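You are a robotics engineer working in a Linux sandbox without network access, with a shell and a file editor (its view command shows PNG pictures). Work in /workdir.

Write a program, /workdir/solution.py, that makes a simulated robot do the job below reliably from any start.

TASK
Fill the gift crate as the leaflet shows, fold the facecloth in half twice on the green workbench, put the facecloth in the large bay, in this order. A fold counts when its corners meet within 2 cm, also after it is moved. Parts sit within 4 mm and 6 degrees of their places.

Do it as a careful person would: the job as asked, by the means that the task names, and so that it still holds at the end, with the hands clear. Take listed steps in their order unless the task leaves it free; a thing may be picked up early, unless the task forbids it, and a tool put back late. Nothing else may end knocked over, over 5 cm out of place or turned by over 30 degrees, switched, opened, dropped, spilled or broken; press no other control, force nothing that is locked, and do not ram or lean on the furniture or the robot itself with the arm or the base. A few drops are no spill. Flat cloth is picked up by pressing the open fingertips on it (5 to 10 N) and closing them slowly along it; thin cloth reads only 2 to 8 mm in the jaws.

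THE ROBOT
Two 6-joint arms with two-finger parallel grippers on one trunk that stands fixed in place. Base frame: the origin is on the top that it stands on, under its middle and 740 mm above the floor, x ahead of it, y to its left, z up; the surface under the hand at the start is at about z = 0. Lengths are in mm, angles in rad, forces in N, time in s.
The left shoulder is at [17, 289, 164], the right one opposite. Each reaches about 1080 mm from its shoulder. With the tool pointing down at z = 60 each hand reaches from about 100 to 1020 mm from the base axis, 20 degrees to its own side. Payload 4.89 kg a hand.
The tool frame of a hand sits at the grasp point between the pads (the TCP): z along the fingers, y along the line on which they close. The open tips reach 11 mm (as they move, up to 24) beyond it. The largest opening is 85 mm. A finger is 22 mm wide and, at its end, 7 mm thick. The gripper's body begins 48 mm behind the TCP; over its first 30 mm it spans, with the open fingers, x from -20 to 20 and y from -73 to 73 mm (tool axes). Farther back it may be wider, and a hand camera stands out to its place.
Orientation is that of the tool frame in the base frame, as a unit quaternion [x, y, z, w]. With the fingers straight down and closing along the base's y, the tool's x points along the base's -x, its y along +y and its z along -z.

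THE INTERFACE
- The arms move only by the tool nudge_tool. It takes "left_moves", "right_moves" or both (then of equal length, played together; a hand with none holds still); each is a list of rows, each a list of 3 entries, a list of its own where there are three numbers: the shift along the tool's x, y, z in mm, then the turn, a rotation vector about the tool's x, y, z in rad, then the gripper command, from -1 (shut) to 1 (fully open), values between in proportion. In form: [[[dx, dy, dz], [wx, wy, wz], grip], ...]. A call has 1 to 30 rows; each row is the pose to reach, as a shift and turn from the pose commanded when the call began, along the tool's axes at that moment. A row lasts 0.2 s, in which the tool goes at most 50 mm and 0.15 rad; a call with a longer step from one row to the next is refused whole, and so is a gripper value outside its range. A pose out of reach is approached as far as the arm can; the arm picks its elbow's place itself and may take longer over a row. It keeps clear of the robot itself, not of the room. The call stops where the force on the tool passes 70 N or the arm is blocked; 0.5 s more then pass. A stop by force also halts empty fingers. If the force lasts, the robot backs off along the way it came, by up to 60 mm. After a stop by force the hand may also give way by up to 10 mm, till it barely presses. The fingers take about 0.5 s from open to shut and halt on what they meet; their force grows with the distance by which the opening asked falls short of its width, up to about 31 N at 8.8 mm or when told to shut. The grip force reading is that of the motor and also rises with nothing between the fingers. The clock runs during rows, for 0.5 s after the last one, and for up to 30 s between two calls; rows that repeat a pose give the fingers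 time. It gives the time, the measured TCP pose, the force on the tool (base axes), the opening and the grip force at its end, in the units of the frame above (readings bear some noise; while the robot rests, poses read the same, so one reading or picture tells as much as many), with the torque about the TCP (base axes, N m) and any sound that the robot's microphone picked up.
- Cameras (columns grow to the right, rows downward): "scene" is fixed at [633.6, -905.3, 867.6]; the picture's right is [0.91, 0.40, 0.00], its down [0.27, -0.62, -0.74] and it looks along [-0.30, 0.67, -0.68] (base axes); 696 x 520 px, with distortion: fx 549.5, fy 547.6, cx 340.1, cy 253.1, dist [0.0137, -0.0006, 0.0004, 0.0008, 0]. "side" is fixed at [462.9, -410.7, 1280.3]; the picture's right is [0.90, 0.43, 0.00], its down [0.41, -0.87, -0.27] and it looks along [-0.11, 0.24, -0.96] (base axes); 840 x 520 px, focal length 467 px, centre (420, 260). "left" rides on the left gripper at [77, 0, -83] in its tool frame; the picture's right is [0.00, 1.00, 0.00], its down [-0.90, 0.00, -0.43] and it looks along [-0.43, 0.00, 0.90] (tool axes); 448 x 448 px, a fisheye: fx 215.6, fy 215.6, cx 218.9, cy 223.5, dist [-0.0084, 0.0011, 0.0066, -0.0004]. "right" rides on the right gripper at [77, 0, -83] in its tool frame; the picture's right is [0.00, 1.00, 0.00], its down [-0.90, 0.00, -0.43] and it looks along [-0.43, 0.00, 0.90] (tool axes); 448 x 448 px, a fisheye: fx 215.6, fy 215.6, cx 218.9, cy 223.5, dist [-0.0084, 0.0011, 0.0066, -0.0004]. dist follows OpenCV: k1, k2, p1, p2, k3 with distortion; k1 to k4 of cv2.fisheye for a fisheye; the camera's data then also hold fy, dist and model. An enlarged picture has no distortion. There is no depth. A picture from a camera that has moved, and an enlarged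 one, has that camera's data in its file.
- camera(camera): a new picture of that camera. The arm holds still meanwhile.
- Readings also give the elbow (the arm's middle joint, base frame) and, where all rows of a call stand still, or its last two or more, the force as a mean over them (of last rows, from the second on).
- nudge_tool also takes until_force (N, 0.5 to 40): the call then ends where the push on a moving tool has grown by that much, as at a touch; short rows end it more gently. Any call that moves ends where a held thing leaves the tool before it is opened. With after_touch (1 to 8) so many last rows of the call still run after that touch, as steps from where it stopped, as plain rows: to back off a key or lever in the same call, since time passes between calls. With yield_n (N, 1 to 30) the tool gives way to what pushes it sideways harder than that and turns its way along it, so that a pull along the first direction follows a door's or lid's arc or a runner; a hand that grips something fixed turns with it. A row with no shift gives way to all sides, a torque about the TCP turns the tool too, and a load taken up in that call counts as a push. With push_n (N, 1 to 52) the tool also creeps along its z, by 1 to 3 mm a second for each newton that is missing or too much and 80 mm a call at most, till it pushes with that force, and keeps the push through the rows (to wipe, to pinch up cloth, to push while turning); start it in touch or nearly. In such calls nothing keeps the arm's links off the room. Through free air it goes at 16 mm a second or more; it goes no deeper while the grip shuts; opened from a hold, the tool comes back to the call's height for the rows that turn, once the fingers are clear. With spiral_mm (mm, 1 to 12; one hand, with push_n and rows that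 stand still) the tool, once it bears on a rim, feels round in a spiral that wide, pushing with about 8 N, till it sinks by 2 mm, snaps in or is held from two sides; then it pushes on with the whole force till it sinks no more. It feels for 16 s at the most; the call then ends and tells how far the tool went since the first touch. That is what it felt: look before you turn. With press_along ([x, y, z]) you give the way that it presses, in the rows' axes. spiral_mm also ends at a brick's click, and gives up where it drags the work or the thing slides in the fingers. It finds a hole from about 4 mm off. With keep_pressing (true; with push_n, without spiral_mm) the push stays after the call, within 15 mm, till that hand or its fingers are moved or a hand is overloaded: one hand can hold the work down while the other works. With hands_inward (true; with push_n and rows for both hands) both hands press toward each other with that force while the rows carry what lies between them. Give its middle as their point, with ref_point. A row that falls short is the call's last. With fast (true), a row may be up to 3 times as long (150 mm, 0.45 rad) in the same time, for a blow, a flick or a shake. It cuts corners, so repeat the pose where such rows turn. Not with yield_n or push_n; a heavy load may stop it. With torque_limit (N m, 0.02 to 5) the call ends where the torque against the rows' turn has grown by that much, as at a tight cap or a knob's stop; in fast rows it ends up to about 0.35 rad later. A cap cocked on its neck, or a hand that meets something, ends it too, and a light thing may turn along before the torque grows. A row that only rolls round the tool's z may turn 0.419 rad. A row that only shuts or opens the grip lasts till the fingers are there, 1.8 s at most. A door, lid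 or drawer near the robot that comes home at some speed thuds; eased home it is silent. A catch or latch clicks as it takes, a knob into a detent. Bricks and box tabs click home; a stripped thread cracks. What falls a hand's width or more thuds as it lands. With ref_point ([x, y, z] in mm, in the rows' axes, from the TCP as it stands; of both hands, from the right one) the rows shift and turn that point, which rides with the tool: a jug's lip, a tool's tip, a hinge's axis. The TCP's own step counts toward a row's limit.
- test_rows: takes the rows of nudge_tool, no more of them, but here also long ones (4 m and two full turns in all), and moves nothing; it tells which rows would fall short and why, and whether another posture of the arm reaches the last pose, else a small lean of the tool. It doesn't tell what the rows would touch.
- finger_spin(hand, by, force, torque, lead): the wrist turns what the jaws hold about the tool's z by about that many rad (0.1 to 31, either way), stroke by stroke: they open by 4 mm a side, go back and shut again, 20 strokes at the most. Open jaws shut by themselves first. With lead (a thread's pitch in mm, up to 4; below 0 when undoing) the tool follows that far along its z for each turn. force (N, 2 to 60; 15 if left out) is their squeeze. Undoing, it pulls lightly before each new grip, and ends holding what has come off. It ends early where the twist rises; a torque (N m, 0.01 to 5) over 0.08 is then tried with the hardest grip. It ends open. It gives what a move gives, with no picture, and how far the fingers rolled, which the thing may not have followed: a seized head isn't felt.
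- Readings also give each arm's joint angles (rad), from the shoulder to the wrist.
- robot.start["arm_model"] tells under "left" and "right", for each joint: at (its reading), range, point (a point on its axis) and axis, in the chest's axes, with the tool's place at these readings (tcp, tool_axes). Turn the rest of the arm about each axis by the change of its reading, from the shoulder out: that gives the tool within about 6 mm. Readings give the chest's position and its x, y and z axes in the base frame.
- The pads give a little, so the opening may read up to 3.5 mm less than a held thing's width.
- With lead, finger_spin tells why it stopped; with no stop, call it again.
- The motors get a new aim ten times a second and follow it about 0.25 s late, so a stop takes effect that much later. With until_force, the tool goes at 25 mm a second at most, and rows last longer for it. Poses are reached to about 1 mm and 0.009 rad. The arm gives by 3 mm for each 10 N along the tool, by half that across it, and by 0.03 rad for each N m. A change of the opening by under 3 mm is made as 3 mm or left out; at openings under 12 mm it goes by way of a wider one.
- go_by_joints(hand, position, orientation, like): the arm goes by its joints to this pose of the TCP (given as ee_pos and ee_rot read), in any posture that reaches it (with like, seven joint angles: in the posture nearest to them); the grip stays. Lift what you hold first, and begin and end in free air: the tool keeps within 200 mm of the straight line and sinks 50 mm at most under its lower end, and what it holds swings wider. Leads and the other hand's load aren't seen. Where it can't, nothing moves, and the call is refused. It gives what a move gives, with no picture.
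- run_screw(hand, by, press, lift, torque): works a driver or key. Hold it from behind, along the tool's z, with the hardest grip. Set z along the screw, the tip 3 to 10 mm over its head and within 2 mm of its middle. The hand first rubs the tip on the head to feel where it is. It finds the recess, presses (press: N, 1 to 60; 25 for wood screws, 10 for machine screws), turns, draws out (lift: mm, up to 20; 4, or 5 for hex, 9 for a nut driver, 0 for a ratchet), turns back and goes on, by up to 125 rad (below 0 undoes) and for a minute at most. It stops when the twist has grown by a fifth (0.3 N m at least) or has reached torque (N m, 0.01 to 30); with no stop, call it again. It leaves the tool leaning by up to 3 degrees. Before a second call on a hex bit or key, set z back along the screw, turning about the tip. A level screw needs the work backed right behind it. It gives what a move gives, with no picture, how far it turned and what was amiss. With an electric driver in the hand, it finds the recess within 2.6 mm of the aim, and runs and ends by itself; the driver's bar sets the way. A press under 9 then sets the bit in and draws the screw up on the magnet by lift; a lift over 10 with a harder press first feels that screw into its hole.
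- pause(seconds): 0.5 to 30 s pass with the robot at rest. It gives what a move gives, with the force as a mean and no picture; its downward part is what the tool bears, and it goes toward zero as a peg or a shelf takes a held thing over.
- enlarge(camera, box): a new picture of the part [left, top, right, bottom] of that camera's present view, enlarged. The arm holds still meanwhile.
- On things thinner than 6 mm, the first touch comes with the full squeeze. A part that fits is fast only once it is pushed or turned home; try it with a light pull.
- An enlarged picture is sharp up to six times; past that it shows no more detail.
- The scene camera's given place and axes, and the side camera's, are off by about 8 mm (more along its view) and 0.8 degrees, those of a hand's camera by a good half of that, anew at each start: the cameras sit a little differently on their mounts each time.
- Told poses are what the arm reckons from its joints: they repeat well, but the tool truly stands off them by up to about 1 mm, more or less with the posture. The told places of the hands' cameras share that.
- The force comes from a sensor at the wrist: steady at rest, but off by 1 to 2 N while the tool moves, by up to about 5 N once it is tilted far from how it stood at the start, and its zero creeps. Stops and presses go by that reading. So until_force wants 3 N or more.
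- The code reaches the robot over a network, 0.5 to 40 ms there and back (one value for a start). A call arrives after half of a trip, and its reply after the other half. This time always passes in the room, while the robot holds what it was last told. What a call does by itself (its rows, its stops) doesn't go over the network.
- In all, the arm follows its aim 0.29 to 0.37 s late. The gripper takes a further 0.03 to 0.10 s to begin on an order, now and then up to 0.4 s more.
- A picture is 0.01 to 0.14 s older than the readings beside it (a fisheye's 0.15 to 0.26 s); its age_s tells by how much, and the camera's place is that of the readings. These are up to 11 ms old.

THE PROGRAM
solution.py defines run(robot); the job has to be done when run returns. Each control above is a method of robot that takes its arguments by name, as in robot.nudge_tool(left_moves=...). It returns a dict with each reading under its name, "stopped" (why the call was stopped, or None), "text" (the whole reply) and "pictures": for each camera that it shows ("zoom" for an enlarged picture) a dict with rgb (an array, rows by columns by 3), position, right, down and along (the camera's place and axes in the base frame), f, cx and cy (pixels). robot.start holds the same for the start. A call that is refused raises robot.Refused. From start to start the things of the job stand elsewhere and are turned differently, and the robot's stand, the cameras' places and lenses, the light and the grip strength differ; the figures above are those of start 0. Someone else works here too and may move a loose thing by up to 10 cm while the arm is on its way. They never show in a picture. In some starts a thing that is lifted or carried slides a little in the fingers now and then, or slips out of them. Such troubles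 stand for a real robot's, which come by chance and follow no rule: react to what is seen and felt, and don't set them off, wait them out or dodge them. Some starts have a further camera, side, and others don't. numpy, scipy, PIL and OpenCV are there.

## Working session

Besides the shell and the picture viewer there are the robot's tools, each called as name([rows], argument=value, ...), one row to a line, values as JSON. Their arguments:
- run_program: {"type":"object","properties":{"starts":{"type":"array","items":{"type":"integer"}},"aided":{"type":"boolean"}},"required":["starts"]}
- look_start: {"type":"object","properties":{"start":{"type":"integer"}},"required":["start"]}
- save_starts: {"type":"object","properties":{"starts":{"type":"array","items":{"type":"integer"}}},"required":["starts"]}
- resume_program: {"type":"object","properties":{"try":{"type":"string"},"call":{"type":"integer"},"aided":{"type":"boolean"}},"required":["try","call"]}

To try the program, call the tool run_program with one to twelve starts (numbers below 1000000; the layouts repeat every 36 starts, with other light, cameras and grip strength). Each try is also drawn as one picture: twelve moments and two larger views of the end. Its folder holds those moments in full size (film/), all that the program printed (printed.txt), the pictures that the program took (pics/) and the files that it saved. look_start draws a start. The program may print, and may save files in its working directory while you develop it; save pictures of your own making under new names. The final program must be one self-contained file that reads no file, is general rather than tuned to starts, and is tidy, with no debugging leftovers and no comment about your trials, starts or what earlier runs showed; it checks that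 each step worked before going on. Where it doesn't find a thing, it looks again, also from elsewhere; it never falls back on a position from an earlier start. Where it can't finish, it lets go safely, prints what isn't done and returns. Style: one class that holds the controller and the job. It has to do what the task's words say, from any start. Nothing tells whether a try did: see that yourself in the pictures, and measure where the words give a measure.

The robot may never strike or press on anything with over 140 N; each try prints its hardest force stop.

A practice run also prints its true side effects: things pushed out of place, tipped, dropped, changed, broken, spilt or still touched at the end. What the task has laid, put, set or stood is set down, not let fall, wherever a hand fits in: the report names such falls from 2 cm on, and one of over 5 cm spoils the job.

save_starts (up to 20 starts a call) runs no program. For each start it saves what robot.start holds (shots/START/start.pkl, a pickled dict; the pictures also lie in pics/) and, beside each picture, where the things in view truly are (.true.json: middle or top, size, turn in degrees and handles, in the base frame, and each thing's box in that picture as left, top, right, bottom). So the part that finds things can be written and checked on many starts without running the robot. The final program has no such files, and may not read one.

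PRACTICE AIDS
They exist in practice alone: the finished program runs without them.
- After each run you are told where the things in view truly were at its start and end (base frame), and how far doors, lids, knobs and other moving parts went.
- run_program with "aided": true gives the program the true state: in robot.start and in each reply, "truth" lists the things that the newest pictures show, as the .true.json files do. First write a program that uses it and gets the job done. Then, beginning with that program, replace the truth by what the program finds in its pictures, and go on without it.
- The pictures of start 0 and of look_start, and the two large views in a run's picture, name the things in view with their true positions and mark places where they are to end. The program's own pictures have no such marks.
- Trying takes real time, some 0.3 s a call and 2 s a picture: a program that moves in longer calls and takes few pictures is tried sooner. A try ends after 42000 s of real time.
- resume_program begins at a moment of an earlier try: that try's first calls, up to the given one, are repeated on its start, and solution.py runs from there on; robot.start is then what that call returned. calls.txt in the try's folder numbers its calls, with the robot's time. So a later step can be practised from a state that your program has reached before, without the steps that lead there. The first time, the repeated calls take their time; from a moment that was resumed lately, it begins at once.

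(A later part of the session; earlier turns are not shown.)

```bash
cd /workdir && cat parts/20_camera.py parts/30_scene.py
```

```text
    # ------------------------------------------------------------------ cameras

    def lens_in_tool(self, hand):
        """The told place and axes of a hand's camera in its tool frame."""
        place, axes = self.tool(hand)
        view = self.as_view(self.start["pictures"][hand], hand)
        return axes.T @ (view["place"] - place), axes.T @ view["axes"]

    @staticmethod
    def as_view(picture, camera):
        axes = Rotation.from_matrix(np.array([picture["right"], picture["down"], picture["along"]]).T).as_matrix()
        return {"rgb": np.asarray(picture["rgb"]), "camera": camera, "axes": axes,
                "place": np.array(picture["position"], float), "model": picture.get("model"),
                "f": np.array([picture["f"], picture.get("fy", picture["f"])]),
                "middle": np.array([picture["cx"], picture["cy"]]) - 0.5, "dist": picture.get("dist")}

    def eye(self, view):
        """Place and axes of a view's camera, with what is known of its mount's error."""
        mount = self.mount.get(view["camera"], np.zeros(6))
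        return view["place"] + view["axes"] @ mount[:3], view["axes"] @ self.turn(mount[3:])

    def project(self, view, points):
        """Pixels of points; those behind the camera come to lie far outside the picture."""
        place, axes = self.eye(view)
        local = (np.asarray(points, float) - place) @ axes
        depth = np.maximum(local[..., 2:], 1e-3)
        flat = local[..., :2] / depth
        if view["model"] == "fisheye":
            radius = np.maximum(np.linalg.norm(flat, axis=-1, keepdims=True), 1e-9)
            angle = np.arctan(radius)
            flat = flat / radius * angle * np.polyval([*view["dist"][::-1], 1.0], angle**2)
        return np.clip(view["middle"] + view["f"] * flat, -1e4, 1e4)

    def rays(self, view, pixels):
        flat = (np.asarray(pixels, float) - view["middle"]) / view["f"]
        if view["model"] == "fisheye":
            radius = np.maximum(np.linalg.norm(flat, axis=-1, keepdims=True), 1e-9)
            angle = radius / np.polyval([*view["dist"][::-1], 1.0], radius**2)
            flat = flat / radius * np.tan(np.minimum(angle, 1.5))
        return np.concatenate([flat, np.ones_like(flat[..., :1])], axis=-1) @ self.eye(view)[1].T

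    def on_level(self, view, pixels, z):
        """Where the rays of these pixels meet the level z."""
        place, rays = self.eye(view)[0], self.rays(view, pixels)
        return place + rays * ((z - place[2]) / np.minimum(rays[..., 2:], -1e-3))

    @staticmethod
    def sample(image, pixels, outside=0.0):
        """Bilinear values of an image at any array of pixels."""
        flat = np.asarray(pixels, np.float32).reshape(-1, 2)
        padded = np.zeros((-(-len(flat) // 1024) * 1024, 2), np.float32)
        padded[:len(flat)] = flat
        values = cv2.remap(image, padded.reshape(-1, 1024, 2), None, cv2.INTER_LINEAR, borderValue=(outside,) * 4)
        return values.reshape((-1,) + image.shape[2:])[:len(flat)].reshape(np.shape(pixels)[:-1] + image.shape[2:])

    def look(self, hand, points=None, margin=0.0):
        """A picture of a hand's camera: the whole view, or enlarged to these points and a margin round them."""
        if points is None:
            view = self.as_view(self.call("camera", camera=hand)["pictures"][hand], hand)
        else:
            view = self.as_view(self.call("enlarge", camera=hand, box=self.box_round(hand, points, margin))
                                ["pictures"]["zoom"], hand)
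        view["tool"], view["gap"] = self.tool(hand), self.opening(hand)
        return view

    def lens_view(self, hand, place, axes):
        """What is known of a hand camera's view, were the tool to stand there."""
        return dict(self.as_view(self.start["pictures"][hand], hand), place=place + axes @ self.lens[hand][0],
                    axes=axes @ self.lens[hand][1], tool=(place, axes), gap=self.gap[hand])

    def box_round(self, hand, points, margin):
        lens = self.lens_view(hand, *self.tool(hand))
        place, axes = self.eye(lens)
        around = np.atleast_2d(points)[:, None, :] + margin * np.r_[np.eye(3), -np.eye(3)]
        local = (around.reshape(-1, 3) - place) @ axes
        flat = local[:, :2] / np.maximum(local[:, 2:], 1.0)
        half = np.clip(np.ptp(flat, axis=0).max() / 2, 0.14, 1.1)
        middle = np.clip((flat.min(axis=0) + flat.max(axis=0)) / 2, half - [1.3, 1.5], [1.3, 1.5] - half)
        corners = np.array([[*(middle + half * np.array(signs)), 1.0] for signs in itertools.product((-1, 1), repeat=2)])
        pixels = self.project(lens, place + corners @ axes.T)
        box = [pixels[:2, 0].max(), pixels[::2, 1].max(), pixels[2:, 0].min(), pixels[1::2, 1].min()]
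        return [int(np.clip(round(value), 0, lens["rgb"].shape[0])) for value in box]

    def over(self, hand, point, height, yaw=0.0, pitch=0.0):
        """The pose with the camera this high over a point; a pitch turns the camera towards straight down."""
        pose = self.at(point, height, yaw, self.lean_to(-self.heading(yaw), pitch))
        return self.shifted(pose, -self.axes(pose) @ self.lens[hand][0])

    def vantage(self, hand, eyes, points, yaws=None, beside=()):
        """A pose with the camera at one of the eyes that sees the points and keeps clear, also of these poses of the other arm."""
        points, best = np.atleast_2d(points), (-np.inf, None)
        for rank, eye in enumerate(np.asarray(eyes, float)):
            sight = self.unit(points.mean(axis=0) - eye)
            lean = self.lean_to(sight, np.arccos(-sight[2])) if yaws is None else (0.0, 0.0)
            for yaw in np.arange(0.0, 2 * np.pi, np.pi / 4) if yaws is None else yaws:
                pose = self.at(eye, None, yaw, lean)
                pose = self.unwound(hand, self.shifted(pose, -self.axes(pose) @ self.lens[hand][0]))
                room = self.clearance(hand, pose)
                if room > 5.0:
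                    room = min([room] + [self.arms_apart({hand: pose, self.other(hand): other}) - 20.0 for other in beside])
                    seen = self.visible(self.lens_view(hand, pose[:3], self.axes(pose)), points).mean()
                    merit = min(room, 35.0) + 80.0 * seen - 2.0 * abs(pose[5] - self.pose(hand)[5]) - abs(self.twist(hand, pose)) - 3.0 * rank
                    if room > 5.0 and merit > best[0]:
                        best = (merit, pose)
        return best[1]

    def look_from(self, hand, eyes, points, margin, yaws=None):
        """An enlarged view of points from one of the eyes, as a list: empty if the hand can't get to any."""
        pose = self.vantage(hand, eyes, points, yaws)
        if pose is None:
            return []
        try:
            self.travel(hand, pose, gap=FULL_GAP)
        except RuntimeError:
            return []
        return [self.look(hand, points, margin)]

    # ------------------------------------------------------------------ knowing the scene

    def surface(self, kind):
        """Points all over a thing, in its own frame."""
        def grid(*spans):
            return np.array(list(itertools.product(*spans)))

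        if kind == "crate":
            points = grid(np.linspace(-1.0, 1.0, 43), np.linspace(-1.0, 1.0, 44), (10.0, 25.0, CRATE_RIM)) * [*CRATE_HALF[:2], 1.0]
            return points[np.any(np.abs(points[:, :2]) > np.array(CRATE_HALF[:2]) - 7.0, axis=1)]
        if kind == "leaflet":
            return np.array([[x, y, z] for x, z in np.linspace(*LEAFLET_FACE, 21) for y in np.linspace(-LEAFLET_HALF, LEAFLET_HALF, 29)])
        if kind in DIVIDERS:
            length, thickness, height = DIVIDERS[kind]
            return grid(np.linspace(-length, length, int(length / 3)), (-thickness, thickness), np.linspace(-height, height, 5))
        radius, shoulder, neck, cap_radius, height = BOTTLES[kind]
        levels = np.linspace(0.0, height, 14)
        return self.rings(zip(levels - height / 2, np.interp(levels, (shoulder, neck), (radius, cap_radius))))[::2]

    def note(self, name, thing):
        """Remember where a thing is, or with None that it is there no more."""
        if thing is None:
            self.things.pop(name, None)
            self.obstacles.pop(name, None)
            return
        self.things[name] = thing
        self.obstacles[name] = self.placed(thing, self.surface(thing["kind"]))
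        if name == "crate":
            for step in self.seated:
                self.obstacles[step] = self.placed(self.goal(step), self.surface(step[0]))

    def goal(self, step, lift=0.0):
        """A part at its place in the crate, or so much above it."""
        kind, x, y, yaw = step
        half_height = DIVIDERS[kind][2] if kind in DIVIDERS else BOTTLES[kind][4] / 2
        crate = self.things["crate"]
        return self.thing(kind, self.placed(crate, [x, y, CRATE_FLOOR + half_height + lift]), crate["axes"] @ self.turn(UP * yaw))

    @staticmethod
    def patch(middle, half_x, half_y):
        return np.array([[x, y, 0.0] for x in (-half_x, 0.0, half_x) for y in (-half_y, 0.0, half_y)]) + middle

    def levelled(self, thing):
        """A crate or leaflet set flat on the bench."""
        return dict(thing, place=thing["place"] * [1.0, 1.0, 0.0], axes=self.turn(UP * self.bearing(thing["axes"][:, 0])))

    def rim(self):
        return self.placed(self.things["crate"], self.patch(UP * CRATE_RIM, *CRATE_HALF[:2]))

    def widen_bench(self, view):
        """Add what a view shows of the green top to the known outline of the bench."""
        green = cv2.morphologyEx((self.shade(view, "bench") > 0.5).astype(np.uint8), cv2.MORPH_OPEN, np.ones((5, 5)))
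        for contour in sorted(cv2.findContours(green, cv2.RETR_EXTERNAL, cv2.CHAIN_APPROX_SIMPLE)[0], key=cv2.contourArea)[-1:]:
            points = self.on_level(view, contour[:, 0], 0.0)[:, :2]
            points = np.r_[self.bench, points[np.abs(points).max(axis=1) < 900.0]].astype(np.float32)
            self.bench = cv2.convexHull(points)[:, 0]

    def bench_room(self, points):
        """How far the outermost of these points lies inside the edge of the bench."""
        return min(cv2.pointPolygonTest(self.bench, point[:2], True) for point in np.atleast_2d(points).tolist())

    def overview(self):
        """Find crate and leaflet from high above, from one place after another."""
        for hand, eye in (("left", (490.0, 120.0)), ("left", (600.0, -20.0)), ("right", (520.0, -250.0)), ("left", (450.0, 300.0))):
            pose = self.pose(hand)
            self.go(hand, self.at(pose, max(pose[2], 430.0), pose[5]))
            self.travel(hand, self.over(hand, eye, 540.0, 0.0, 0.3), gap=FULL_GAP)
            view = self.look(hand)
            self.balance(view)
            self.widen_bench(view)
            for name, find in (("crate", self.find_crate), ("leaflet", self.find_leaflet)):
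                if name not in self.things:
                    thing = find([view])
                    self.note(name, thing if thing["support"] > 0.45 else None)
            if "crate" in self.things and "leaflet" in self.things:
                return
        raise RuntimeError("the crate and the leaflet were not both found")

    def find_crate_again(self, hand):
        eyes = [self.things["crate"]["place"] + [30.0, y, 560.0] for y in (0.0, -80.0, 80.0)]
        for view in self.look_from(hand, eyes, self.rim(), 170.0):
            crate = self.find_crate([view])
            if crate["support"] > 0.45:
                self.note("crate", crate)
                return
        self.note("crate", None)
        self.overview()

    def calibrate(self, hand):
        """Find how a hand's camera truly sits, from views of the crate that all have to agree."""
        side = 1.0 if hand == "left" else -1.0
        for _ in range(3):
            views = []
            for x, y, z, yaw in ((-30.0, 150.0, 470.0, 0.2), (70.0, -110.0, 430.0, -1.4), (20.0, 0.0, 270.0, -2.9),
                                 (10.0, 30.0, 260.0, -1.5), (0.0, 0.0, 265.0, 0.1), (10.0, 40.0, 330.0, 1.2)):
                eyes = [self.things["crate"]["place"] + [x + out, side * y, z + rise] for rise in (0.0, 50.0) for out in (0.0, 50.0)]
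                views += self.look_from(hand, eyes, self.rim(), 25.0, [side * yaw, side * yaw * 0.8])
            self.mount[hand] = np.zeros(6)
            crate = self.fit(self.levelled(self.things["crate"]), views, 20.0, SLACK_LEVEL, calibrate=hand)
            if len(views) > 3 and min(self.fit(crate, [view], 1.5, SLACK_LEVEL)["support"] for view in views) > 0.5:
                self.note("crate", crate)
                return
            self.mount[hand] = np.zeros(6)
            self.find_crate_again(hand)
        raise RuntimeError(f"the {hand} camera could not be checked against the crate")

    def measure_leaflet(self, hand):
        for reach in (20.0, None):
            leaflet = self.things["leaflet"]
            eyes = [self.placed(leaflet, [x, y, 560.0]) for x in (260.0, 340.0) for y in (0.0, 100.0, -100.0)]
            views = self.look_from(hand, eyes, self.corners(leaflet), 25.0 if reach else 130.0)
            leaflet = self.fit(leaflet, views, reach, SLACK_COARSE) if reach or not views else self.find_leaflet(views)
            if leaflet["support"] > 0.5:
                self.note("leaflet", self.levelled(self.fit(self.levelled(leaflet), views, 12.0, SLACK_LEVEL)))
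                return

    def survey(self, everywhere=False):
        """Find the parts that are still loose: on the right of the crate, or all over the bench."""
        crate = self.things["crate"]["place"]
        right = self.patch([470.0, crate[1] - 330.0, 20.0], 290.0, 230.0)
        stations = [("right", right, (360.0, -60.0)), ("right", right, (610.0, 70.0)), ("right", right, (560.0, -130.0))]
        if everywhere:
            middle = self.patch([500.0, crate[1], 20.0], 260.0, 260.0)
            stations += [("right", right, (420.0, 90.0)), ("right", middle, (460.0, -100.0)), ("left", middle, (620.0, 30.0)),
                         ("left", middle, (450.0, 130.0))]
        views = []
        for hand, points, (x, y) in stations:
            eyes = [[x + out, points[4, 1] + y - aside, z] for z in (540.0, 480.0) for aside in (0.0, 80.0) for out in (0.0, -60.0)]
            views += self.look_from(hand, eyes, points, 20.0)
        for view in views:
            self.widen_bench(view)
        for name in self.loose():
            self.note(name, None)
        wanted = [step[0] for step in STEPS if step not in self.seated]
        found = [self.find_bottle(kind, views) for kind in wanted if kind in BOTTLES]
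        if any(kind in DIVIDERS for kind in wanted):
            found += [thing for thing in self.find_dividers(views)
                      if not any(self.inside(self.goal(step), thing["place"], 8.0) for step in self.seated)]
        for number, thing in enumerate(found):
            if thing and thing["kind"] in wanted:
                wanted.remove(thing["kind"])
                self.note(f"{thing['kind']} {number}", self.settled(thing, views, 8.0))
        if wanted and not everywhere:
            self.survey(everywhere=True)

    def loose(self, kind=None):
        return [name for name, thing in self.things.items()
                if name not in ("crate", "leaflet") and kind in (None, thing["kind"])]
```

```bash
cd /workdir && cat parts/35_parts.py
```

```text
    # ------------------------------------------------------------------ taking parts

    def grips(self, thing):
        """The ways to hold a part: place and axes of the tool in the part's frame, its width there, a merit."""
        kind, (x, y, z), ways = thing["kind"], np.eye(3), []
        if kind in DIVIDERS:
            length, thickness, height = DIVIDERS[kind]
            for sign in (1.0, -1.0):
                for along in (0.0, 50.0, -50.0, 92.0, -92.0) if kind == "long" else (0.0,):
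                    ways.append((along * x + sign * (height - 22.0) * z, -sign * z, y, 2 * thickness, -abs(along) / 4))
                if kind == "long":
                    ways += [(along * x + sign * (thickness + 0.4) * y, -sign * y, x, 11.0, -15.0) for along in (75.0, -75.0)]
                else:
                    ways.append((-sign * (thickness - 0.7) * y, -sign * y, x, 2 * length, -15.0))
                    ways.append((sign * (length - 20.0) * x, -sign * x, y, 2 * thickness, -15.0))
        else:
            radius, _, neck, cap_radius, height = BOTTLES[kind]
            for angle in np.arange(0.0, np.pi, np.pi / 8):
                across, tips = self.heading(angle), (height / 2 - min(height - neck - 0.5, 17.0)) * z
                ways += [(tips, -self.turn(swing * across) @ z, across, 2 * cap_radius, -20.0 * abs(swing)) for swing in (0.0, 0.4, -0.4)]
                ways.append(((18.0 - height / 2) * z, z, self.heading(angle), 2 * radius, -15.0))
            down = self.unit(-thing["axes"][2] * [1.0, 1.0, 0.0] + [1e-6, 0.0, 0.0])
            for foot, swing in itertools.product((0.25, 0.15, 0.4), (0.0, 0.3, -0.3)):
                way = self.turn(swing * z) @ down
                ways.append(((foot - 0.5) * height * z + 8.0 * way, way, np.cross(z, way), 2 * radius,
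                             -15.0 - 20.0 * abs(foot - 0.25) - 10.0 * abs(swing)))
        return [{"place": tips - self.tip_reach(width) * way, "axes": np.c_[np.cross(sign * across, way), sign * across, way],
                 "width": width, "merit": merit} for tips, way, across, width, merit in ways for sign in (1.0, -1.0)]

    def grip_pose(self, hand, thing, grip):
        return self.pose_of(hand, self.placed(thing, grip["place"]), thing["axes"] @ grip["axes"])

    def backed(self, pose, distance):
        return self.shifted(pose, -distance * self.axes(pose)[:, 2])

    def plan_pick(self, name, hands=HANDS[::-1]):
        """The best hand, grip and opening for a loose part, and how much room they leave."""
        thing, best = self.things[name], {"room": -1000.0, "merit": -np.inf}
        for hand, grip in itertools.product(hands, self.grips(thing)):
            pose = self.grip_pose(hand, thing, grip)
            ease = (grip["merit"] - 10.0 * np.linalg.norm(pose[3:5]) - 1.5 * abs(self.twist(hand, pose))
                    - np.linalg.norm(pose[:3] - self.base(hand)) / 50.0
                    - 8.0 * sum(np.abs((pose - other) * [1, 1, 1, 100, 100, 50]).max() < 25.0 for other in self.tried))
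            if np.linalg.norm(pose[3:5]) > 0.75 or ease + 43.0 < best["merit"]:
                continue
            for spare in (24.0, 12.0):
                room = min(self.clearance(hand, self.backed(pose, back), grip["width"] + spare, (name,)) for back in (0.0, 40.0, 85.0))
                merit = ease + 3.0 * min(room, 8.0) + 0.3 * min(room, 30.0) + 0.4 * spare
                if merit > best["merit"]:
                    best = dict(grip, hand=hand, pose=pose, gap=grip["width"] + spare, room=room, merit=merit)
                if room > 8.0 or room < -100.0:
                    break
        return best

    def pick(self, kind):
        """Look closely at a loose part of this kind, take it and lift it. Gives the hand that holds it."""
        if not self.loose(kind):
            self.survey()
        if not self.loose(kind):
            raise RuntimeError(f"the {NAMES[kind]} was not found")
        name = max(self.loose(kind), key=lambda name: self.plan_pick(name)["merit"])
        self.make_room([name])
        plan, thing = self.plan_pick(name), self.things[name]
        if plan["room"] < -2.0:
            self.note(name, None)
            raise RuntimeError(f"there is no room to take the {NAMES[kind]}")
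        hand = plan["hand"]
        pose = plan["pose"]
        self.tried.append(pose)
        level = 310.0 if kind == "long" else 250.0
        eyes = [np.r_[thing["place"][:2], level + rise] for rise in (0.0, 60.0)]
        views = self.look_from(hand, eyes, self.corners(thing), 35.0, [pose[5], pose[5] + 1.57, pose[5] - 1.57])
        for last in (False, True):
            if last:
                self.travel(hand, self.backed(self.grip_pose(hand, thing, plan), 85.0), gap=plan["gap"])
                views.append(self.look(hand, self.corners(thing), 30.0))
            if views:
                thing = self.settled(thing, views, 8.0 if last else 12.0)
                if self.fit(thing, views[-1:], 4.0, SLACK_NEAR)["support"] < 0.45:
                    self.note(name, None)
                    self.survey()
                    raise RuntimeError(f"the {NAMES[kind]} is no longer where it was seen")
                self.note(name, thing)
        pose = self.grip_pose(hand, thing, plan)
        self.take(hand, thing, plan, pose)
        self.note(name, None)
        self.go(hand, self.shifted(self.pose(hand), UP * 25.0), step=8.0)
        self.go(hand, self.shifted(self.pose(hand), UP * 85.0), step=25.0)
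        self.check_hold(hand)
        return hand

    def take(self, hand, thing, grip, pose):
        """Close in on a thing and shut the fingers on it."""
        self.go(hand, self.backed(pose, grip.get("depth", 34.0)), step=25.0)
        if self.corners(thing)[:, 2].max() < 35.0 and thing["kind"] in DIVIDERS:
            self.move(hand, self.backed(pose, -8.0), step=2.5, until_force=4.0)
            self.back_off(hand, 0.5)
            missed = np.linalg.norm(self.pose(hand)[:3] - pose[:3]) > 6.0
        else:
            missed = not self.move(hand, pose, step=5.0, until_force=5.0) and np.linalg.norm(self.pose(hand)[:3] - pose[:3]) > 5.0
        if missed:
            raise RuntimeError(f"the fingers met something on their way to the {NAMES[thing['kind']]}")
        self.set_gap(hand, max(grip["width"] - 4.0, 0.0), rows=3)
        self.set_gap(hand, 0.0)
        if not grip["width"] - 4.5 < self.opening(hand) < grip["width"] + 3.0 or self.opening(hand) < 1.0:
            self.set_gap(hand, grip["gap"])
            raise RuntimeError(f"the fingers did not get the {NAMES[thing['kind']]}")
        place, axes = self.tool(hand)
        squared = self.turn(np.cross(axes.T @ thing["axes"] @ grip["axes"][:, 1], [0.0, 1.0, 0.0])) @ axes.T @ thing["axes"]
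        pinch = (self.placed(thing, grip["place"]) - place) @ axes * [1.0, 0.0, 1.0]
        self.held[hand] = dict(self.thing(thing["kind"], pinch - squared @ grip["place"], squared), width=self.opening(hand))

    def back_off(self, hand, distance):
        """From a touch, back along the tool till it presses no more, and that much farther."""
        pressing = max(-np.dot(self.now[hand + "_force"], self.tool(hand)[1][:, 2]), 0.0)
        self.move(hand, self.backed(self.pose(hand), distance + min(0.03 * pressing, 1.0)))

    def check_hold(self, hand):
        held = self.held[hand]
        if self.opening(hand) < max(held["width"] - 8.0, min(0.4 * held["width"], 1.2)):
            self.held[hand] = None
            raise RuntimeError(f"the {NAMES[held['kind']]} slipped out of the fingers")

    def carried(self, hand, pose=None):
        """The held thing in the base frame, with the tool where it is or at a pose."""
        place, axes = self.tool(hand) if pose is None else (pose[:3], self.axes(pose))
        held = self.held[hand]
        return dict(held, place=place + axes @ held["place"], axes=axes @ held["axes"])

    def note_carried(self, hand, thing):
        place, axes = self.tool(hand)
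        self.held[hand].update(place=(thing["place"] - place) @ axes, axes=axes.T @ thing["axes"])

    def holding_pose(self, hand, place, axes):
        """The pose of the tool that brings its held thing to this place and these axes."""
        tool_axes = axes @ self.held[hand]["axes"].T
        return self.pose_of(hand, place - tool_axes @ self.held[hand]["place"], tool_axes)

    def let_go(self, hand, spare=14.0, back=70.0):
        self.gap[hand] = max(self.opening(hand) - 2.0, 0.0)
        self.set_gap(hand, min(self.opening(hand) + spare, FULL_GAP), rows=3)
        self.held[hand] = None
        self.go(hand, self.backed(self.pose(hand), back), step=18.0)

    # ------------------------------------------------------------------ turning a part upright

    def plan_hand_over(self, giver):
        """Poses of both hands at which the other one can take the held part by its top."""
        taker, held, best = self.other(giver), self.held[giver], {"merit": -np.inf}
        grips = [grip for grip in self.grips(held) if grip["merit"] == 0.0]
        across = held["axes"].T[:, 1]
        if held["kind"] in BOTTLES:
            grips = sorted(grips, key=lambda grip: -abs(grip["axes"][:, 1] @ across))[:2]
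        middle = self.things["crate"]["place"][1]
        leans = [(0.0, 0.0)] + [self.lean_to(self.heading(way), angle) for angle in (0.5, 0.8, 1.2, 1.57) for way in np.arange(8) * np.pi / 4]
        for grip, lean, yaw, x in itertools.product(grips, leans, np.arange(8) * np.pi / 4, (560.0, 480.0)):
            taking = self.unwound(taker, self.at([x, middle - 40.0, 300.0], None, yaw, lean))
            axes = self.axes(taking) @ grip["axes"].T
            giving = self.holding_pose(giver, taking[:3] - axes @ grip["place"], axes)
            ease = -sum(8.0 * (pose[3:5] @ pose[3:5]) + 2.0 * abs(self.twist(hand, pose))
                        for hand, pose in ((giver, giving), (taker, taking)))
            if ease + 40.0 < best["merit"]:
                continue
            room = min(self.clearance(giver, giving), self.clearance(taker, taking), self.clearance(taker, self.backed(taking, 90.0)))
            if room > 15.0:
                room = min(room, self.arms_apart({giver: giving, taker: taking}, 40.0, fingers=False))
                if room > 5.0 and min(room, 40.0) + ease > best["merit"]:
                    best = dict(grip, merit=min(room, 40.0) + ease, giving=giving, gap=grip["width"] + 30.0)
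        return best

    def hand_over(self, giver):
        """Pass a part that was taken lying to the other hand, which takes it by its top."""
        taker, plan = self.other(giver), self.plan_hand_over(giver)
        if "giving" not in plan:
            raise RuntimeError("the hands cannot reach each other")
        self.park(taker)
        self.travel(giver, plan["giving"])
        self.check_hold(giver)
        self.travel(taker, self.backed(self.grip_pose(taker, self.carried(giver), plan), 110.0), gap=plan["gap"])
        self.fit_carried(giver, [self.look(hand, self.corners(self.carried(giver)), 25.0) for hand in HANDS])
        thing = self.carried(giver)
        self.take(taker, thing, plan, self.grip_pose(taker, thing, plan))
        self.let_go(giver, 20.0, 90.0)
        self.check_hold(taker)
        self.park(giver)
        return taker

    # ------------------------------------------------------------------ seating parts

    def seating_pose(self, hand, step, way, lift=0.0):
        """The pose that holds the part at its place, or so much above it, in one of its alike ways round."""
        goal, held = self.goal(step, lift), self.held[hand]
        if step[0] in BOTTLES:
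            across = self.bearing(held["axes"][1])
            axes = goal["axes"] @ self.turn(UP * ((0.0, np.pi, 0.5, np.pi - 0.5)[way] - across))
        else:
            axes = goal["axes"] @ np.diag([(1, 1, 1), (-1, -1, 1), (1, -1, -1), (-1, 1, -1)][way])
        return self.holding_pose(hand, goal["place"], axes)

    def plan_seating(self, hand, step):
        """The best way round for the held part; None if this hold allows none."""
        best = (-np.inf, None)
        for way in range(4):
            pose = self.seating_pose(hand, step, way)
            room = min(self.clearance(hand, self.shifted(pose, UP * lift), self.opening(hand) + 12.0, load=False) for lift in (0.0, 60.0, 120.0))
            merit = min(room, 6.0) - 2.0 * abs(self.twist(hand, pose)) - 3.0 * (way > 1)
            if room > 0.5 and np.linalg.norm(pose[3:5]) < 0.8 and merit > best[0]:
                best = (merit, way)
        return best[1]

    def post_watcher(self, hand, step, way):
        """Bring the other hand to where its camera sees the crate and the part over it from the side."""
        watcher, place = self.other(hand), self.goal(step, 30.0)["place"]
        side = 1.0 if watcher == "left" else -1.0
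        eyes = [place + 290.0 * self.heading(side * angle) + UP * height for height in (220.0, 290.0) for angle in (0.9, 1.15, 0.65, 1.45)]
        beside = [self.seating_pose(hand, step, way, lift) for lift in (0.0, 70.0, 150.0)]
        pose = self.vantage(watcher, eyes, np.r_[self.rim(), [place + UP * 60.0] * 6], beside=beside)
        if pose is None:
            raise RuntimeError("there is no place to watch the crate from")
        if np.abs((self.pose(watcher) - pose) * [1, 1, 1, 100, 100, 100]).max() > 5.0:
            self.travel(watcher, pose, gap=FULL_GAP)

    def aligned_views(self, hand, points):
        """Close views of both hands on these points, the other hand's made to agree with this one's on the crate."""
        lookers = (hand, self.other(hand))
        wide = [self.look(looker, self.rim(), 15.0) for looker in lookers]
        crates = [self.fit(self.things["crate"], [view], 10.0, SLACK_COARSE) for view in wide]
        if min(crate["support"] for crate in crates) < 0.5:
            crates[1] = self.find_crate(wide[1:])
            crates[0] = self.fit(crates[1], wide[:1], 10.0, SLACK_COARSE)
            if min(crate["support"] for crate in crates) < 0.4:
                self.go(hand, self.shifted(self.pose(hand), UP * 100.0))
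                self.park(hand)
                self.find_crate_again(self.other(hand))
                raise RuntimeError("the crate is no longer where it was seen")
        self.note("crate", crates[0])
        views = [self.look(looker, points, 12.0 + np.ptp(points, axis=0).max() / 14) for looker in lookers]
        swing = crates[0]["axes"] @ crates[1]["axes"].T
        shift = crates[0]["place"] - swing @ crates[1]["place"]
        views[1].update(place=shift + swing @ views[1]["place"], axes=swing @ views[1]["axes"],
                        tool=(shift + swing @ views[1]["tool"][0], swing @ views[1]["tool"][1]))
        return views

    def fit_carried(self, hand, views):
        """Find the held part in views. Between the pads it can only slide and swing."""
        thing, (place, axes) = self.carried(hand), self.tool(hand)
        slack = (8.0, 3.0, 8.0, 0.001, 0.2, 0.01 if thing["kind"] == "long" else 0.001)
        fits = [self.fit(thing, views, 6.0, slack, frame=axes)]
        if fits[0]["support"] < 0.7:
            for sag, swing in itertools.product((0.0, 9.0), (0.0, 0.15, -0.15, 0.35, -0.35)):
                swung = self.turn(swing * axes[:, 1])
                guess = dict(thing, place=place + swung @ (thing["place"] - place) - sag * UP, axes=swung @ thing["axes"])
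                fits.append(self.fit(guess, views, 12.0, slack, frame=axes))
        thing = max(fits, key=lambda thing: thing["support"] + 0.05 * (thing is fits[0]))
        thing = self.fit(self.slid(thing, views), views, 3.0, slack, frame=axes)
        if thing["support"] > 0.3:
            self.note_carried(hand, thing)
        return thing["support"] > 0.3

    def measure_carried(self, hand):
        """See how the held part stands to the crate."""
        self.check_hold(hand)
        if not self.fit_carried(hand, self.aligned_views(hand, self.corners(self.carried(hand)))):
            raise RuntimeError(f"the {NAMES[self.held[hand]['kind']]} cannot be made out in the fingers")

    def seat(self, hand, step, way):
        """Line the held part up over its place, lower it to the crate's floor and let go."""
        kind, low = step[0], CRATE_RIM - CRATE_FLOOR + 4.0
        self.post_watcher(hand, step, way)
        self.travel(hand, self.seating_pose(hand, step, way, 100.0 if kind in BOTTLES else 62.0))
        self.measure_carried(hand)
        for attempt in range(4):
            for _ in range(3):
                goal = self.seating_pose(hand, step, way, low)
                self.go(hand, self.at(goal, max(goal[2] + 3.0, self.pose(hand)[2] - 5.0), goal[5], goal[3:5]), goal, step=15.0)
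                if kind in BOTTLES and not attempt:
                    break
                self.go_exactly(hand, goal)
                self.measure_carried(hand)
                goal = self.seating_pose(hand, step, way, low)
                if np.abs(self.corners(self.carried(hand, goal)) - self.corners(self.carried(hand))).max() < 2.0:
                    break
            self.go_exactly(hand, goal)
            if self.lower(hand, step, way):
                break
            self.withdraw(hand, step, way)
        else:
            raise RuntimeError(f"the {NAMES[kind]} does not go into its place")
        self.let_go(hand, 12.0, 100.0)

    def lower(self, hand, step, way):
        """Lower the part, a divider feeling for its slots; True if it reaches the crate's floor."""
        floor, across = self.seating_pose(hand, step, way)[2], self.tool(hand)[1][:, 1]
        unloaded = across @ self.now[hand + "_torque"]

        def sink(level, force, step):
            pose = self.pose(hand)
            return self.move(hand, self.at(pose, level, pose[5], pose[3:5]), step=step, until_force=force)

        for radius in (1.5, 1.5, 2.0, 2.0, 2.5, None) if step[0] in DIVIDERS else ():
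            free = sink(floor + SLOT_TOP - CRATE_FLOOR - 4.5, 3.5, 1.2)
            if free and abs(across @ self.now[hand + "_torque"] - unloaded) < 0.12:
                break
            if radius is None:
                return False
            self.rub(hand, radius, 0.0 if free else 1.2, radius / 100.0 * (step[0] == "long"))
        sink(floor - 5.0, 6.0, 2.5)
        return self.pose(hand)[2] < floor + 2.5

    def rub(self, hand, radius, press, swing):
        """Press lightly and go round, then to and fro about the vertical: what finds its slot drops in and stays."""
        pose = self.shifted(self.pose(hand), -press * UP)
        path = [self.shifted(pose, radius * min(1.0, angle / 4.0 + 0.2) * self.heading(angle)) for angle in np.linspace(0.0, 10.0, 16)]
        path += [pose + [0.0, 0.0, 0.0, 0.0, 0.0, swing * np.sin(angle)] for angle in np.linspace(0.0, 2 * np.pi, 11 if swing else 1)]
        self.move(hand, *path, pose)

    def withdraw(self, hand, step, way):
        """Set a part level that has not gone home, so that it does not jam, and lift it out."""
        self.measure_carried(hand)
        levels = np.sort(self.corners(self.carried(hand))[:, 2])
        lift = levels[3] - CRATE_FLOOR if step[0] in DIVIDERS else 0.0
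        level, pose = self.seating_pose(hand, step, way, lift), self.pose(hand)
        self.go(hand, self.at(pose, max(level[2], pose[2]), pose[5], level[3:5]), step=4.0)
        pose = self.pose(hand)
        self.go(hand, self.at(pose, self.seating_pose(hand, step, way, CRATE_RIM + 5.0)[2], pose[5], pose[3:5]), step=8.0)
        self.measure_carried(hand)

    def in_place(self, hand, step):
        """Whether a part that has been let go is seen at its place."""
        goal = dict(self.goal(step), **{"hidden below": CRATE_RIM - 2.0})
        views = self.aligned_views(hand, self.corners(goal))
        goal.update(self.goal(step))
        thing = self.fit(goal, views, 5.0, SLACK_NEAR)
        top = UP * (goal["place"][2] - CRATE_FLOOR - self.things["crate"]["place"][2])
        return thing["support"] > 0.3 and np.abs(self.placed(thing, top) - self.placed(goal, top)).max() < 3.5

    def fill(self, step):
        """Get one part into its place."""
        self.tried = []
        for _ in range(6):
            try:
                hand = next((hand for hand in HANDS if self.held[hand]), None) or self.pick(step[0])
                if self.plan_seating(hand, step) is None:
                    hand = self.hand_over(hand)
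                way = self.plan_seating(hand, step)
                if way is None:
                    raise RuntimeError(f"the {NAMES[step[0]]} cannot be held over its place")
                self.seat(hand, step, way)
                if not self.in_place(hand, step):
                    raise RuntimeError(f"the {NAMES[step[0]]} is not seen in its place")
                self.seated.append(step)
                self.note("crate", self.things["crate"])
                return
            except RuntimeError as trouble:
                self.recover(trouble)
        raise RuntimeError(f"the {NAMES[step[0]]} is not in its place")

    def recover(self, trouble):
        """After a step that went wrong: see what the hands still hold, and lift them clear."""
        print("Trying again:", trouble)
        for hand in HANDS:
            try:
                if self.held[hand]:
                    self.check_hold(hand)
            except RuntimeError:
                pass
            pose = self.pose(hand)
            if pose[2] < 170.0:
                self.move(hand, self.backed(pose, 40.0), self.at(self.backed(pose, 40.0), 200.0, pose[5], pose[3:5]), step=20.0)

    # ------------------------------------------------------------------ the leaflet

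    def make_room(self, names):
        """Slide the leaflet aside if it stands in the way of an arm that has to take these parts."""
        leaflet, cloud = self.things["leaflet"], self.obstacles["leaflet"]
        rooms = [self.plan_pick(name)["room"] for name in names]
        self.note("leaflet", None)
        plans = [self.plan_pick(name) for name in names] if min(rooms, default=9.0) < 8.0 else []
        self.note("leaflet", leaflet)
        if not any(room < min(plan["room"], 8.0) - 2.0 for room, plan in zip(rooms, plans)):
            return
        arms = np.concatenate([self.arm_spheres(plan["hand"], self.backed(plan["pose"], back), plan["gap"])
                               for plan in plans if "pose" in plan for back in (0.0, 85.0)])
        for shift in sorted(itertools.product((0.0, -25.0, 25.0), np.arange(30.0, 200.0, 20.0), [0.0]), key=np.linalg.norm):
            if (cdist(arms[:, :3], cloud + shift) - arms[:, 3:]).min() > 14.0 and self.leaflet_fits(np.array(shift)):
                if self.slide_leaflet(np.array(shift)):
                    return

    def leaflet_fits(self, shift):
        """Whether the leaflet's foot meets nothing on its way."""
        leaflet = self.things["leaflet"]
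        others = np.concatenate([cloud for name, cloud in self.obstacles.items() if name != "leaflet"])

        def apart(share):
            local = (others[others[:, 2] < 45.0] - leaflet["place"] - share * shift) @ leaflet["axes"]
            return (np.abs(local[:, :2]) - [LEAFLET_FACE[0][0], LEAFLET_HALF]).max(axis=1).min()

        return min(apart(share) for share in (0.25, 0.5, 0.75, 1.0)) > min(apart(0.0) - 2.0, 10.0)

    def slide_leaflet(self, shift):
        """Take the leaflet by its top edge and slide it over the bench. False if neither hand can."""
        leaflet, best = self.things["leaflet"], (-np.inf, None)
        (front, foot), (back, top) = LEAFLET_FACE
        down = self.unit([front - back, 0.0, foot - top])
        normal = np.cross(down, [0.0, 1.0, 0.0])
        for hand, y, swing, sign in itertools.product(HANDS, np.arange(-180.0, 181.0, 45.0), (0.0, 0.5, -0.5), (1.0, -1.0)):
            way = self.turn(swing * normal) @ down
            grip = {"place": np.array([back, y, top]) + 24.0 * down - 24.0 * way, "axes": np.c_[np.cross(sign * normal, way), sign * normal, way]}
            pose = self.grip_pose(hand, leaflet, grip)
            rooms = [self.clearance(hand, self.backed(pose, distance), only_arm=True) for distance in (0.0, 80.0)]
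            self.note("leaflet", dict(leaflet, place=leaflet["place"] + shift))
            rooms += [self.clearance(hand, self.backed(self.shifted(pose, shift), distance), only_arm=True) for distance in (0.0, 80.0)]
            self.note("leaflet", leaflet)
            merit = (min(*rooms, 22.0) - abs(y) / 60.0 - 4.0 * abs(swing) - abs(self.twist(hand, pose))
                     - max(np.linalg.norm(pose[:3] - self.base(hand)) - 450.0, 0.0) / 50.0)
            if min(rooms) > 8.0 and merit > best[0]:
                best = (merit, (hand, pose))
        if best[1] is None:
            return False
        hand, pose = best[1]
        self.travel(hand, self.backed(pose, 80.0), gap=50.0)
        self.go(hand, pose, step=15.0)
        self.set_gap(hand, 0.0, rows=6)
        pose = self.pose(hand)
        self.move(hand, self.shifted(pose, UP * 1.5), self.shifted(pose, shift + UP * 1.5), self.shifted(pose, shift), step=10.0)
        self.note("leaflet", dict(leaflet, place=leaflet["place"] + self.pose(hand)[:3] * [1, 1, 0] - pose[:3] * [1, 1, 0]))
        self.set_gap(hand, 40.0, rows=3)
        self.go(hand, self.backed(self.pose(hand), 80.0), step=20.0)
        self.measure_leaflet(hand)
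        return True
```

```bash
cd /workdir && cat tools/t_way.py tools/t_plan.py tools/sn.py tools/res.py tools/build.sh exp/e1.py exp/c3.py; ls runs; ls runs/015_start1 | head -80
```

```text
from dev import *
from scipy.spatial.transform import Rotation
def setpose(j,h,p): j.now[h+'_ee_pos']=p[:3]; j.now[h+'_ee_rot']=Rotation.from_matrix(j.axes(p)).as_quat()
def restore(run,call):
    s=int(run.split('start')[1]); j=job(s%36 if s>=40 else s); j.__dict__.update(pickle.load(open(f'/workdir/runs/{run}/state{call:03d}.pkl','rb'))); return j
def dry(j):
    def go(h,*path,**k): setpose(j,h,path[-1]); print('go',h,len(path),path[-1])
    j.go=go; j.look=lambda *a:None
    o=j.plan_way
    def pw(h,g,gap):
        r=o(h,g,gap); print('plan',h,j.pose(h),g,round(r[0]),[round(j.clearance(h,p)) for p in (j.pose(h),g)], round(j.arms_apart({h:g,j.other(h):j.pose(j.other(h))})))
        return r
    j.plan_way=pw
if __name__=='__main__':
    j=restore('011_start0',int(sys.argv[1])); dry(j)
    v=views('../runs/011_start0')[-1]; j.now.update(v['now'])
    for n,t in v['things'].items(): j.note(n,t)
    p=j.pose('right'); t=j.things[j.loose('long')[0]]; pl=j.plan_pick(j.loose('long')[0]); setpose(j,'right',pl['pose']); j.set_gap=lambda *a,**k:0; j.move=lambda *a,**k:True; j.now['right_finger_gap']=3.9
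    j.take('right',t,pl,pl['pose']); j.note(j.loose('long')[0],None); setpose(j,'right',j.shifted(pl['pose'],[0,0,110]))
    j.post_watcher('right',S.STEPS[0],j.plan_seating('right',S.STEPS[0]))
from dev import *
import time
def scene(s):
    j=job(s); T=truth(s)
    for k in (s%36,s%36+36):
        if k<40:
            for n,l in truth(k).items(): 
                if len(l)>len(T.get(n,[])): T[n]=l
    for n,l in T.items():
        for i,t in enumerate(l):
            if n.split()[0] in ('facecloth','green','large','board'): continue
            th=tthing(j,t)
            if th['kind'] in S.BOTTLES and t['tilt']>45: th['axes']=j.turn([0,0,np.radians(t['yaw'])])@j.turn([np.pi/2,0,0])
            j.note(th['kind'] if th['kind'] in('crate','leaflet') else f"{th['kind']} {i}",th)
    return j
if __name__=='__main__':
  for s in range(36):
    j=scene(s); t0=time.time()
    if 'leaflet' not in j.things: print(s,'no leaflet'); continue
    r={n:round(j.plan_pick(n)['room']) for n in j.loose()}
    out=[]
    def fake(shift,j=j):
        o=j.travel; 
        def stop(h,p,gap=None): out.append((shift[:2].tolist(),h,p.round(1).tolist())); raise KeyError
        j.travel=stop; return S.Job.slide_leaflet(j,shift)
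    j.slide_leaflet=fake
    try: j.make_room(j.loose())
    except KeyError: pass
    if min(r.values())<8: print(s,{k:v for k,v in r.items() if v<8},out,'%.0fs'%(time.time()-t0),flush=True)
from dev import *
# sn.py ncols size run[:from:to] ...  snapshots and top views of cloth runs in time order
import os,re
n=int(sys.argv[1]); size=int(sys.argv[2]); rows=[]
for a in sys.argv[3:]:
    r,*rng=a.split(':'); run='/workdir/runs/'+r; j=job(0); ims=[]; k=0
    for l in open(run+'/log.txt'):
        if not l.startswith('CLOTH'): continue
        w=l.split()
        if w[1]=='snap':
            k+=1; im=cv2.imread(glob.glob(run+'/snap%02d_*'%k)[0])
        else:
            v=pickle.load(open(run+'/v%03d.pkl'%int(re.search(r' v(\d+) ',l).group(1)),'rb')); j.mount=v['mount']; t=tr(v,'facecloth')[0]; K=np.array(t['own_corners']); c=np.array(t['centre'])
            half=230 if t['lies_open']>0.28 or t['top_z']>60 else 130; g=np.linspace(half,-half,460)
            im=j.sample(bgr(v),j.project(v,np.stack(np.broadcast_arrays(c[0]+g[:,None],c[1]+g[None,:],6.0),-1)))
            for i,q in enumerate(K): p=(int(230+(c[1]-q[1])*230/half),int(230+(c[0]-q[0])*230/half)); cv2.circle(im,p,3,(255,0,0),-1); cv2.putText(im,str(i),p,0,.6,(0,0,0),2)
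        im=cv2.resize(im,(size,size),interpolation=cv2.INTER_AREA); cv2.putText(im,'%s #%d %s'%(r.split('start')[1],len(ims),w[2] if w[1]=='snap' else w[1]),(3,14),0,.5,(0,0,255),1); ims.append(im)
    if len(rng)==1: ims=[ims[int(i)] for i in rng[0].split(',') if int(i)<len(ims)]
    elif rng: ims=ims[int(rng[0]):int(rng[1])]
    rows+=ims+[np.zeros((size,size,3),np.uint8)]*(-len(ims)%n)
montage(rows,n,'/workdir/view/a.png')
# res.py run statecall [resumecall]  -> exp/state.py
import sys,pickle,zlib,base64,os,numpy as np
sys.path.insert(0,'/workdir/tools')
from truth import start
run='/workdir/runs/'+sys.argv[1]; st=pickle.load(open(run+'/state%03d.pkl'%int(sys.argv[2]),'rb'))
s0=pickle.load(open(run+'/start.pkl','rb')) if os.path.exists(run+'/start.pkl') else start(int(run.split('start')[1].split('_')[0]))
st['start']={'arm_model':s0['arm_model'],'pictures':{h:dict(s0['pictures'][h],rgb=np.zeros((448,448,3),np.uint8)) for h in ('left','right')}}
st['calls']=int(sys.argv[-1])
open('/workdir/exp/state.py','w').write('\nSTATE = %r\n'%base64.b64encode(zlib.compress(pickle.dumps(st))).decode())
#!/bin/bash
# build.sh [experiment [state]]  -> solution.py
cd /workdir
if [ -n "$1" ]; then cat $(ls parts/*.py | grep -v 99_run) exp/debug.py ${2:+exp/state.py} exp/$1.py > solution.py; else cat parts/*.py > solution.py; fi
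python3 -m py_compile solution.py && wc -l solution.py; date

def run(robot):
    s = Dbg(robot)
    try:
        s.prepare(); log(s.mount['left'], s.mount['right'])
        s.fill_crate()
    except Exception:
        log(traceback.format_exc())
    log('END', s.calls, s.now['time_s'])

def run(robot):
    s = Cl.resume(robot)
    def P(h, tag): log(tag, h, s.pose(h), s.now[h + '_joint angles'], round(s.arms_apart({k: s.pose(k) for k in HANDS})), '|', ' '.join(l for l in s.now['text'].split('\n') if not any(w in l for w in ('_ee_', '_force', 'torque', '_gap', 'joint angles', 'elbow', 'chest', 'time_s'))))
    try:
        r = robot.test_rows(left_moves=[s.row('left', [0, 0, -100])], right_moves=[s.row('right', [0, 0, -100])]); log(str({k: v for k, v in r.items() if k != 'pictures'})[:900])
        for h, d in (('right', [0, 0, 60]), ('left', [0, 0, 60]), ('right', [40, 0, 0]), ('right', [0, 0, 60]), ('left', [60, 0, 0]), ('right', [0, 0, 150]), ('left', [100, 0, 200])):
            s.move(h, s.shifted(s.pose(h), d)); P(h, str(d))
        s.move('right', s.at([450, -150, 400], None, 0.5)); P('right', 'mid')
        r = robot.test_rows(right_moves=[s.row('right', [0, 0, -10])]); log(str({k: v for k, v in r.items() if k != 'pictures'})[:900])
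        s.move('right', s.at([430, -462, 400])); P('right', 'home')
        s.move('right', s.at([430, -462, 400])); P('right', 'home')
    except Exception: log(traceback.format_exc())
    log('END', s.calls, s.now['time_s'])
003_start6
004_start2
005_start2
005_start9
006_start1
006_start10
006_start2
006_start3
006_start4
006_start9
007_start11
007_start17
007_start26
007_start29
007_start3
007_start30
007_start33
007_start39
008_start0
008_start11
008_start12
008_start13
008_start20
008_start29
008_start32
008_start34
008_start35
008_start5
008_start6
008_start9
009_start0
009_start4
010_start4
011_start0
011_start12
011_start4
011_start5
012_start4
013_start0
013_start11
013_start12
013_start29
013_start32
013_start9
014_start0
014_start32
014_start34
014_start7
015_start0
015_start1
015_start17
015_start4
015_start9
016_start9
calls.txt
film
film.png
log.txt
pics
printed.txt
snap01_lead.jpg
snap02_lead.jpg
snap03_lead.jpg
snap04_lead.jpg
solution.py
start.pkl
state000.pkl
state003.pkl
state014.pkl
state017.pkl
state033.pkl
state050.pkl
state068.pkl
v001.pkl
v002.pkl
v003.pkl
v004.pkl
v005.pkl
v006.pkl
v007.pkl
v008.pkl
v009.pkl
v010.pkl
v011.pkl
v012.pkl
v013.pkl
v014.pkl
v015.pkl
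v016.pkl
```

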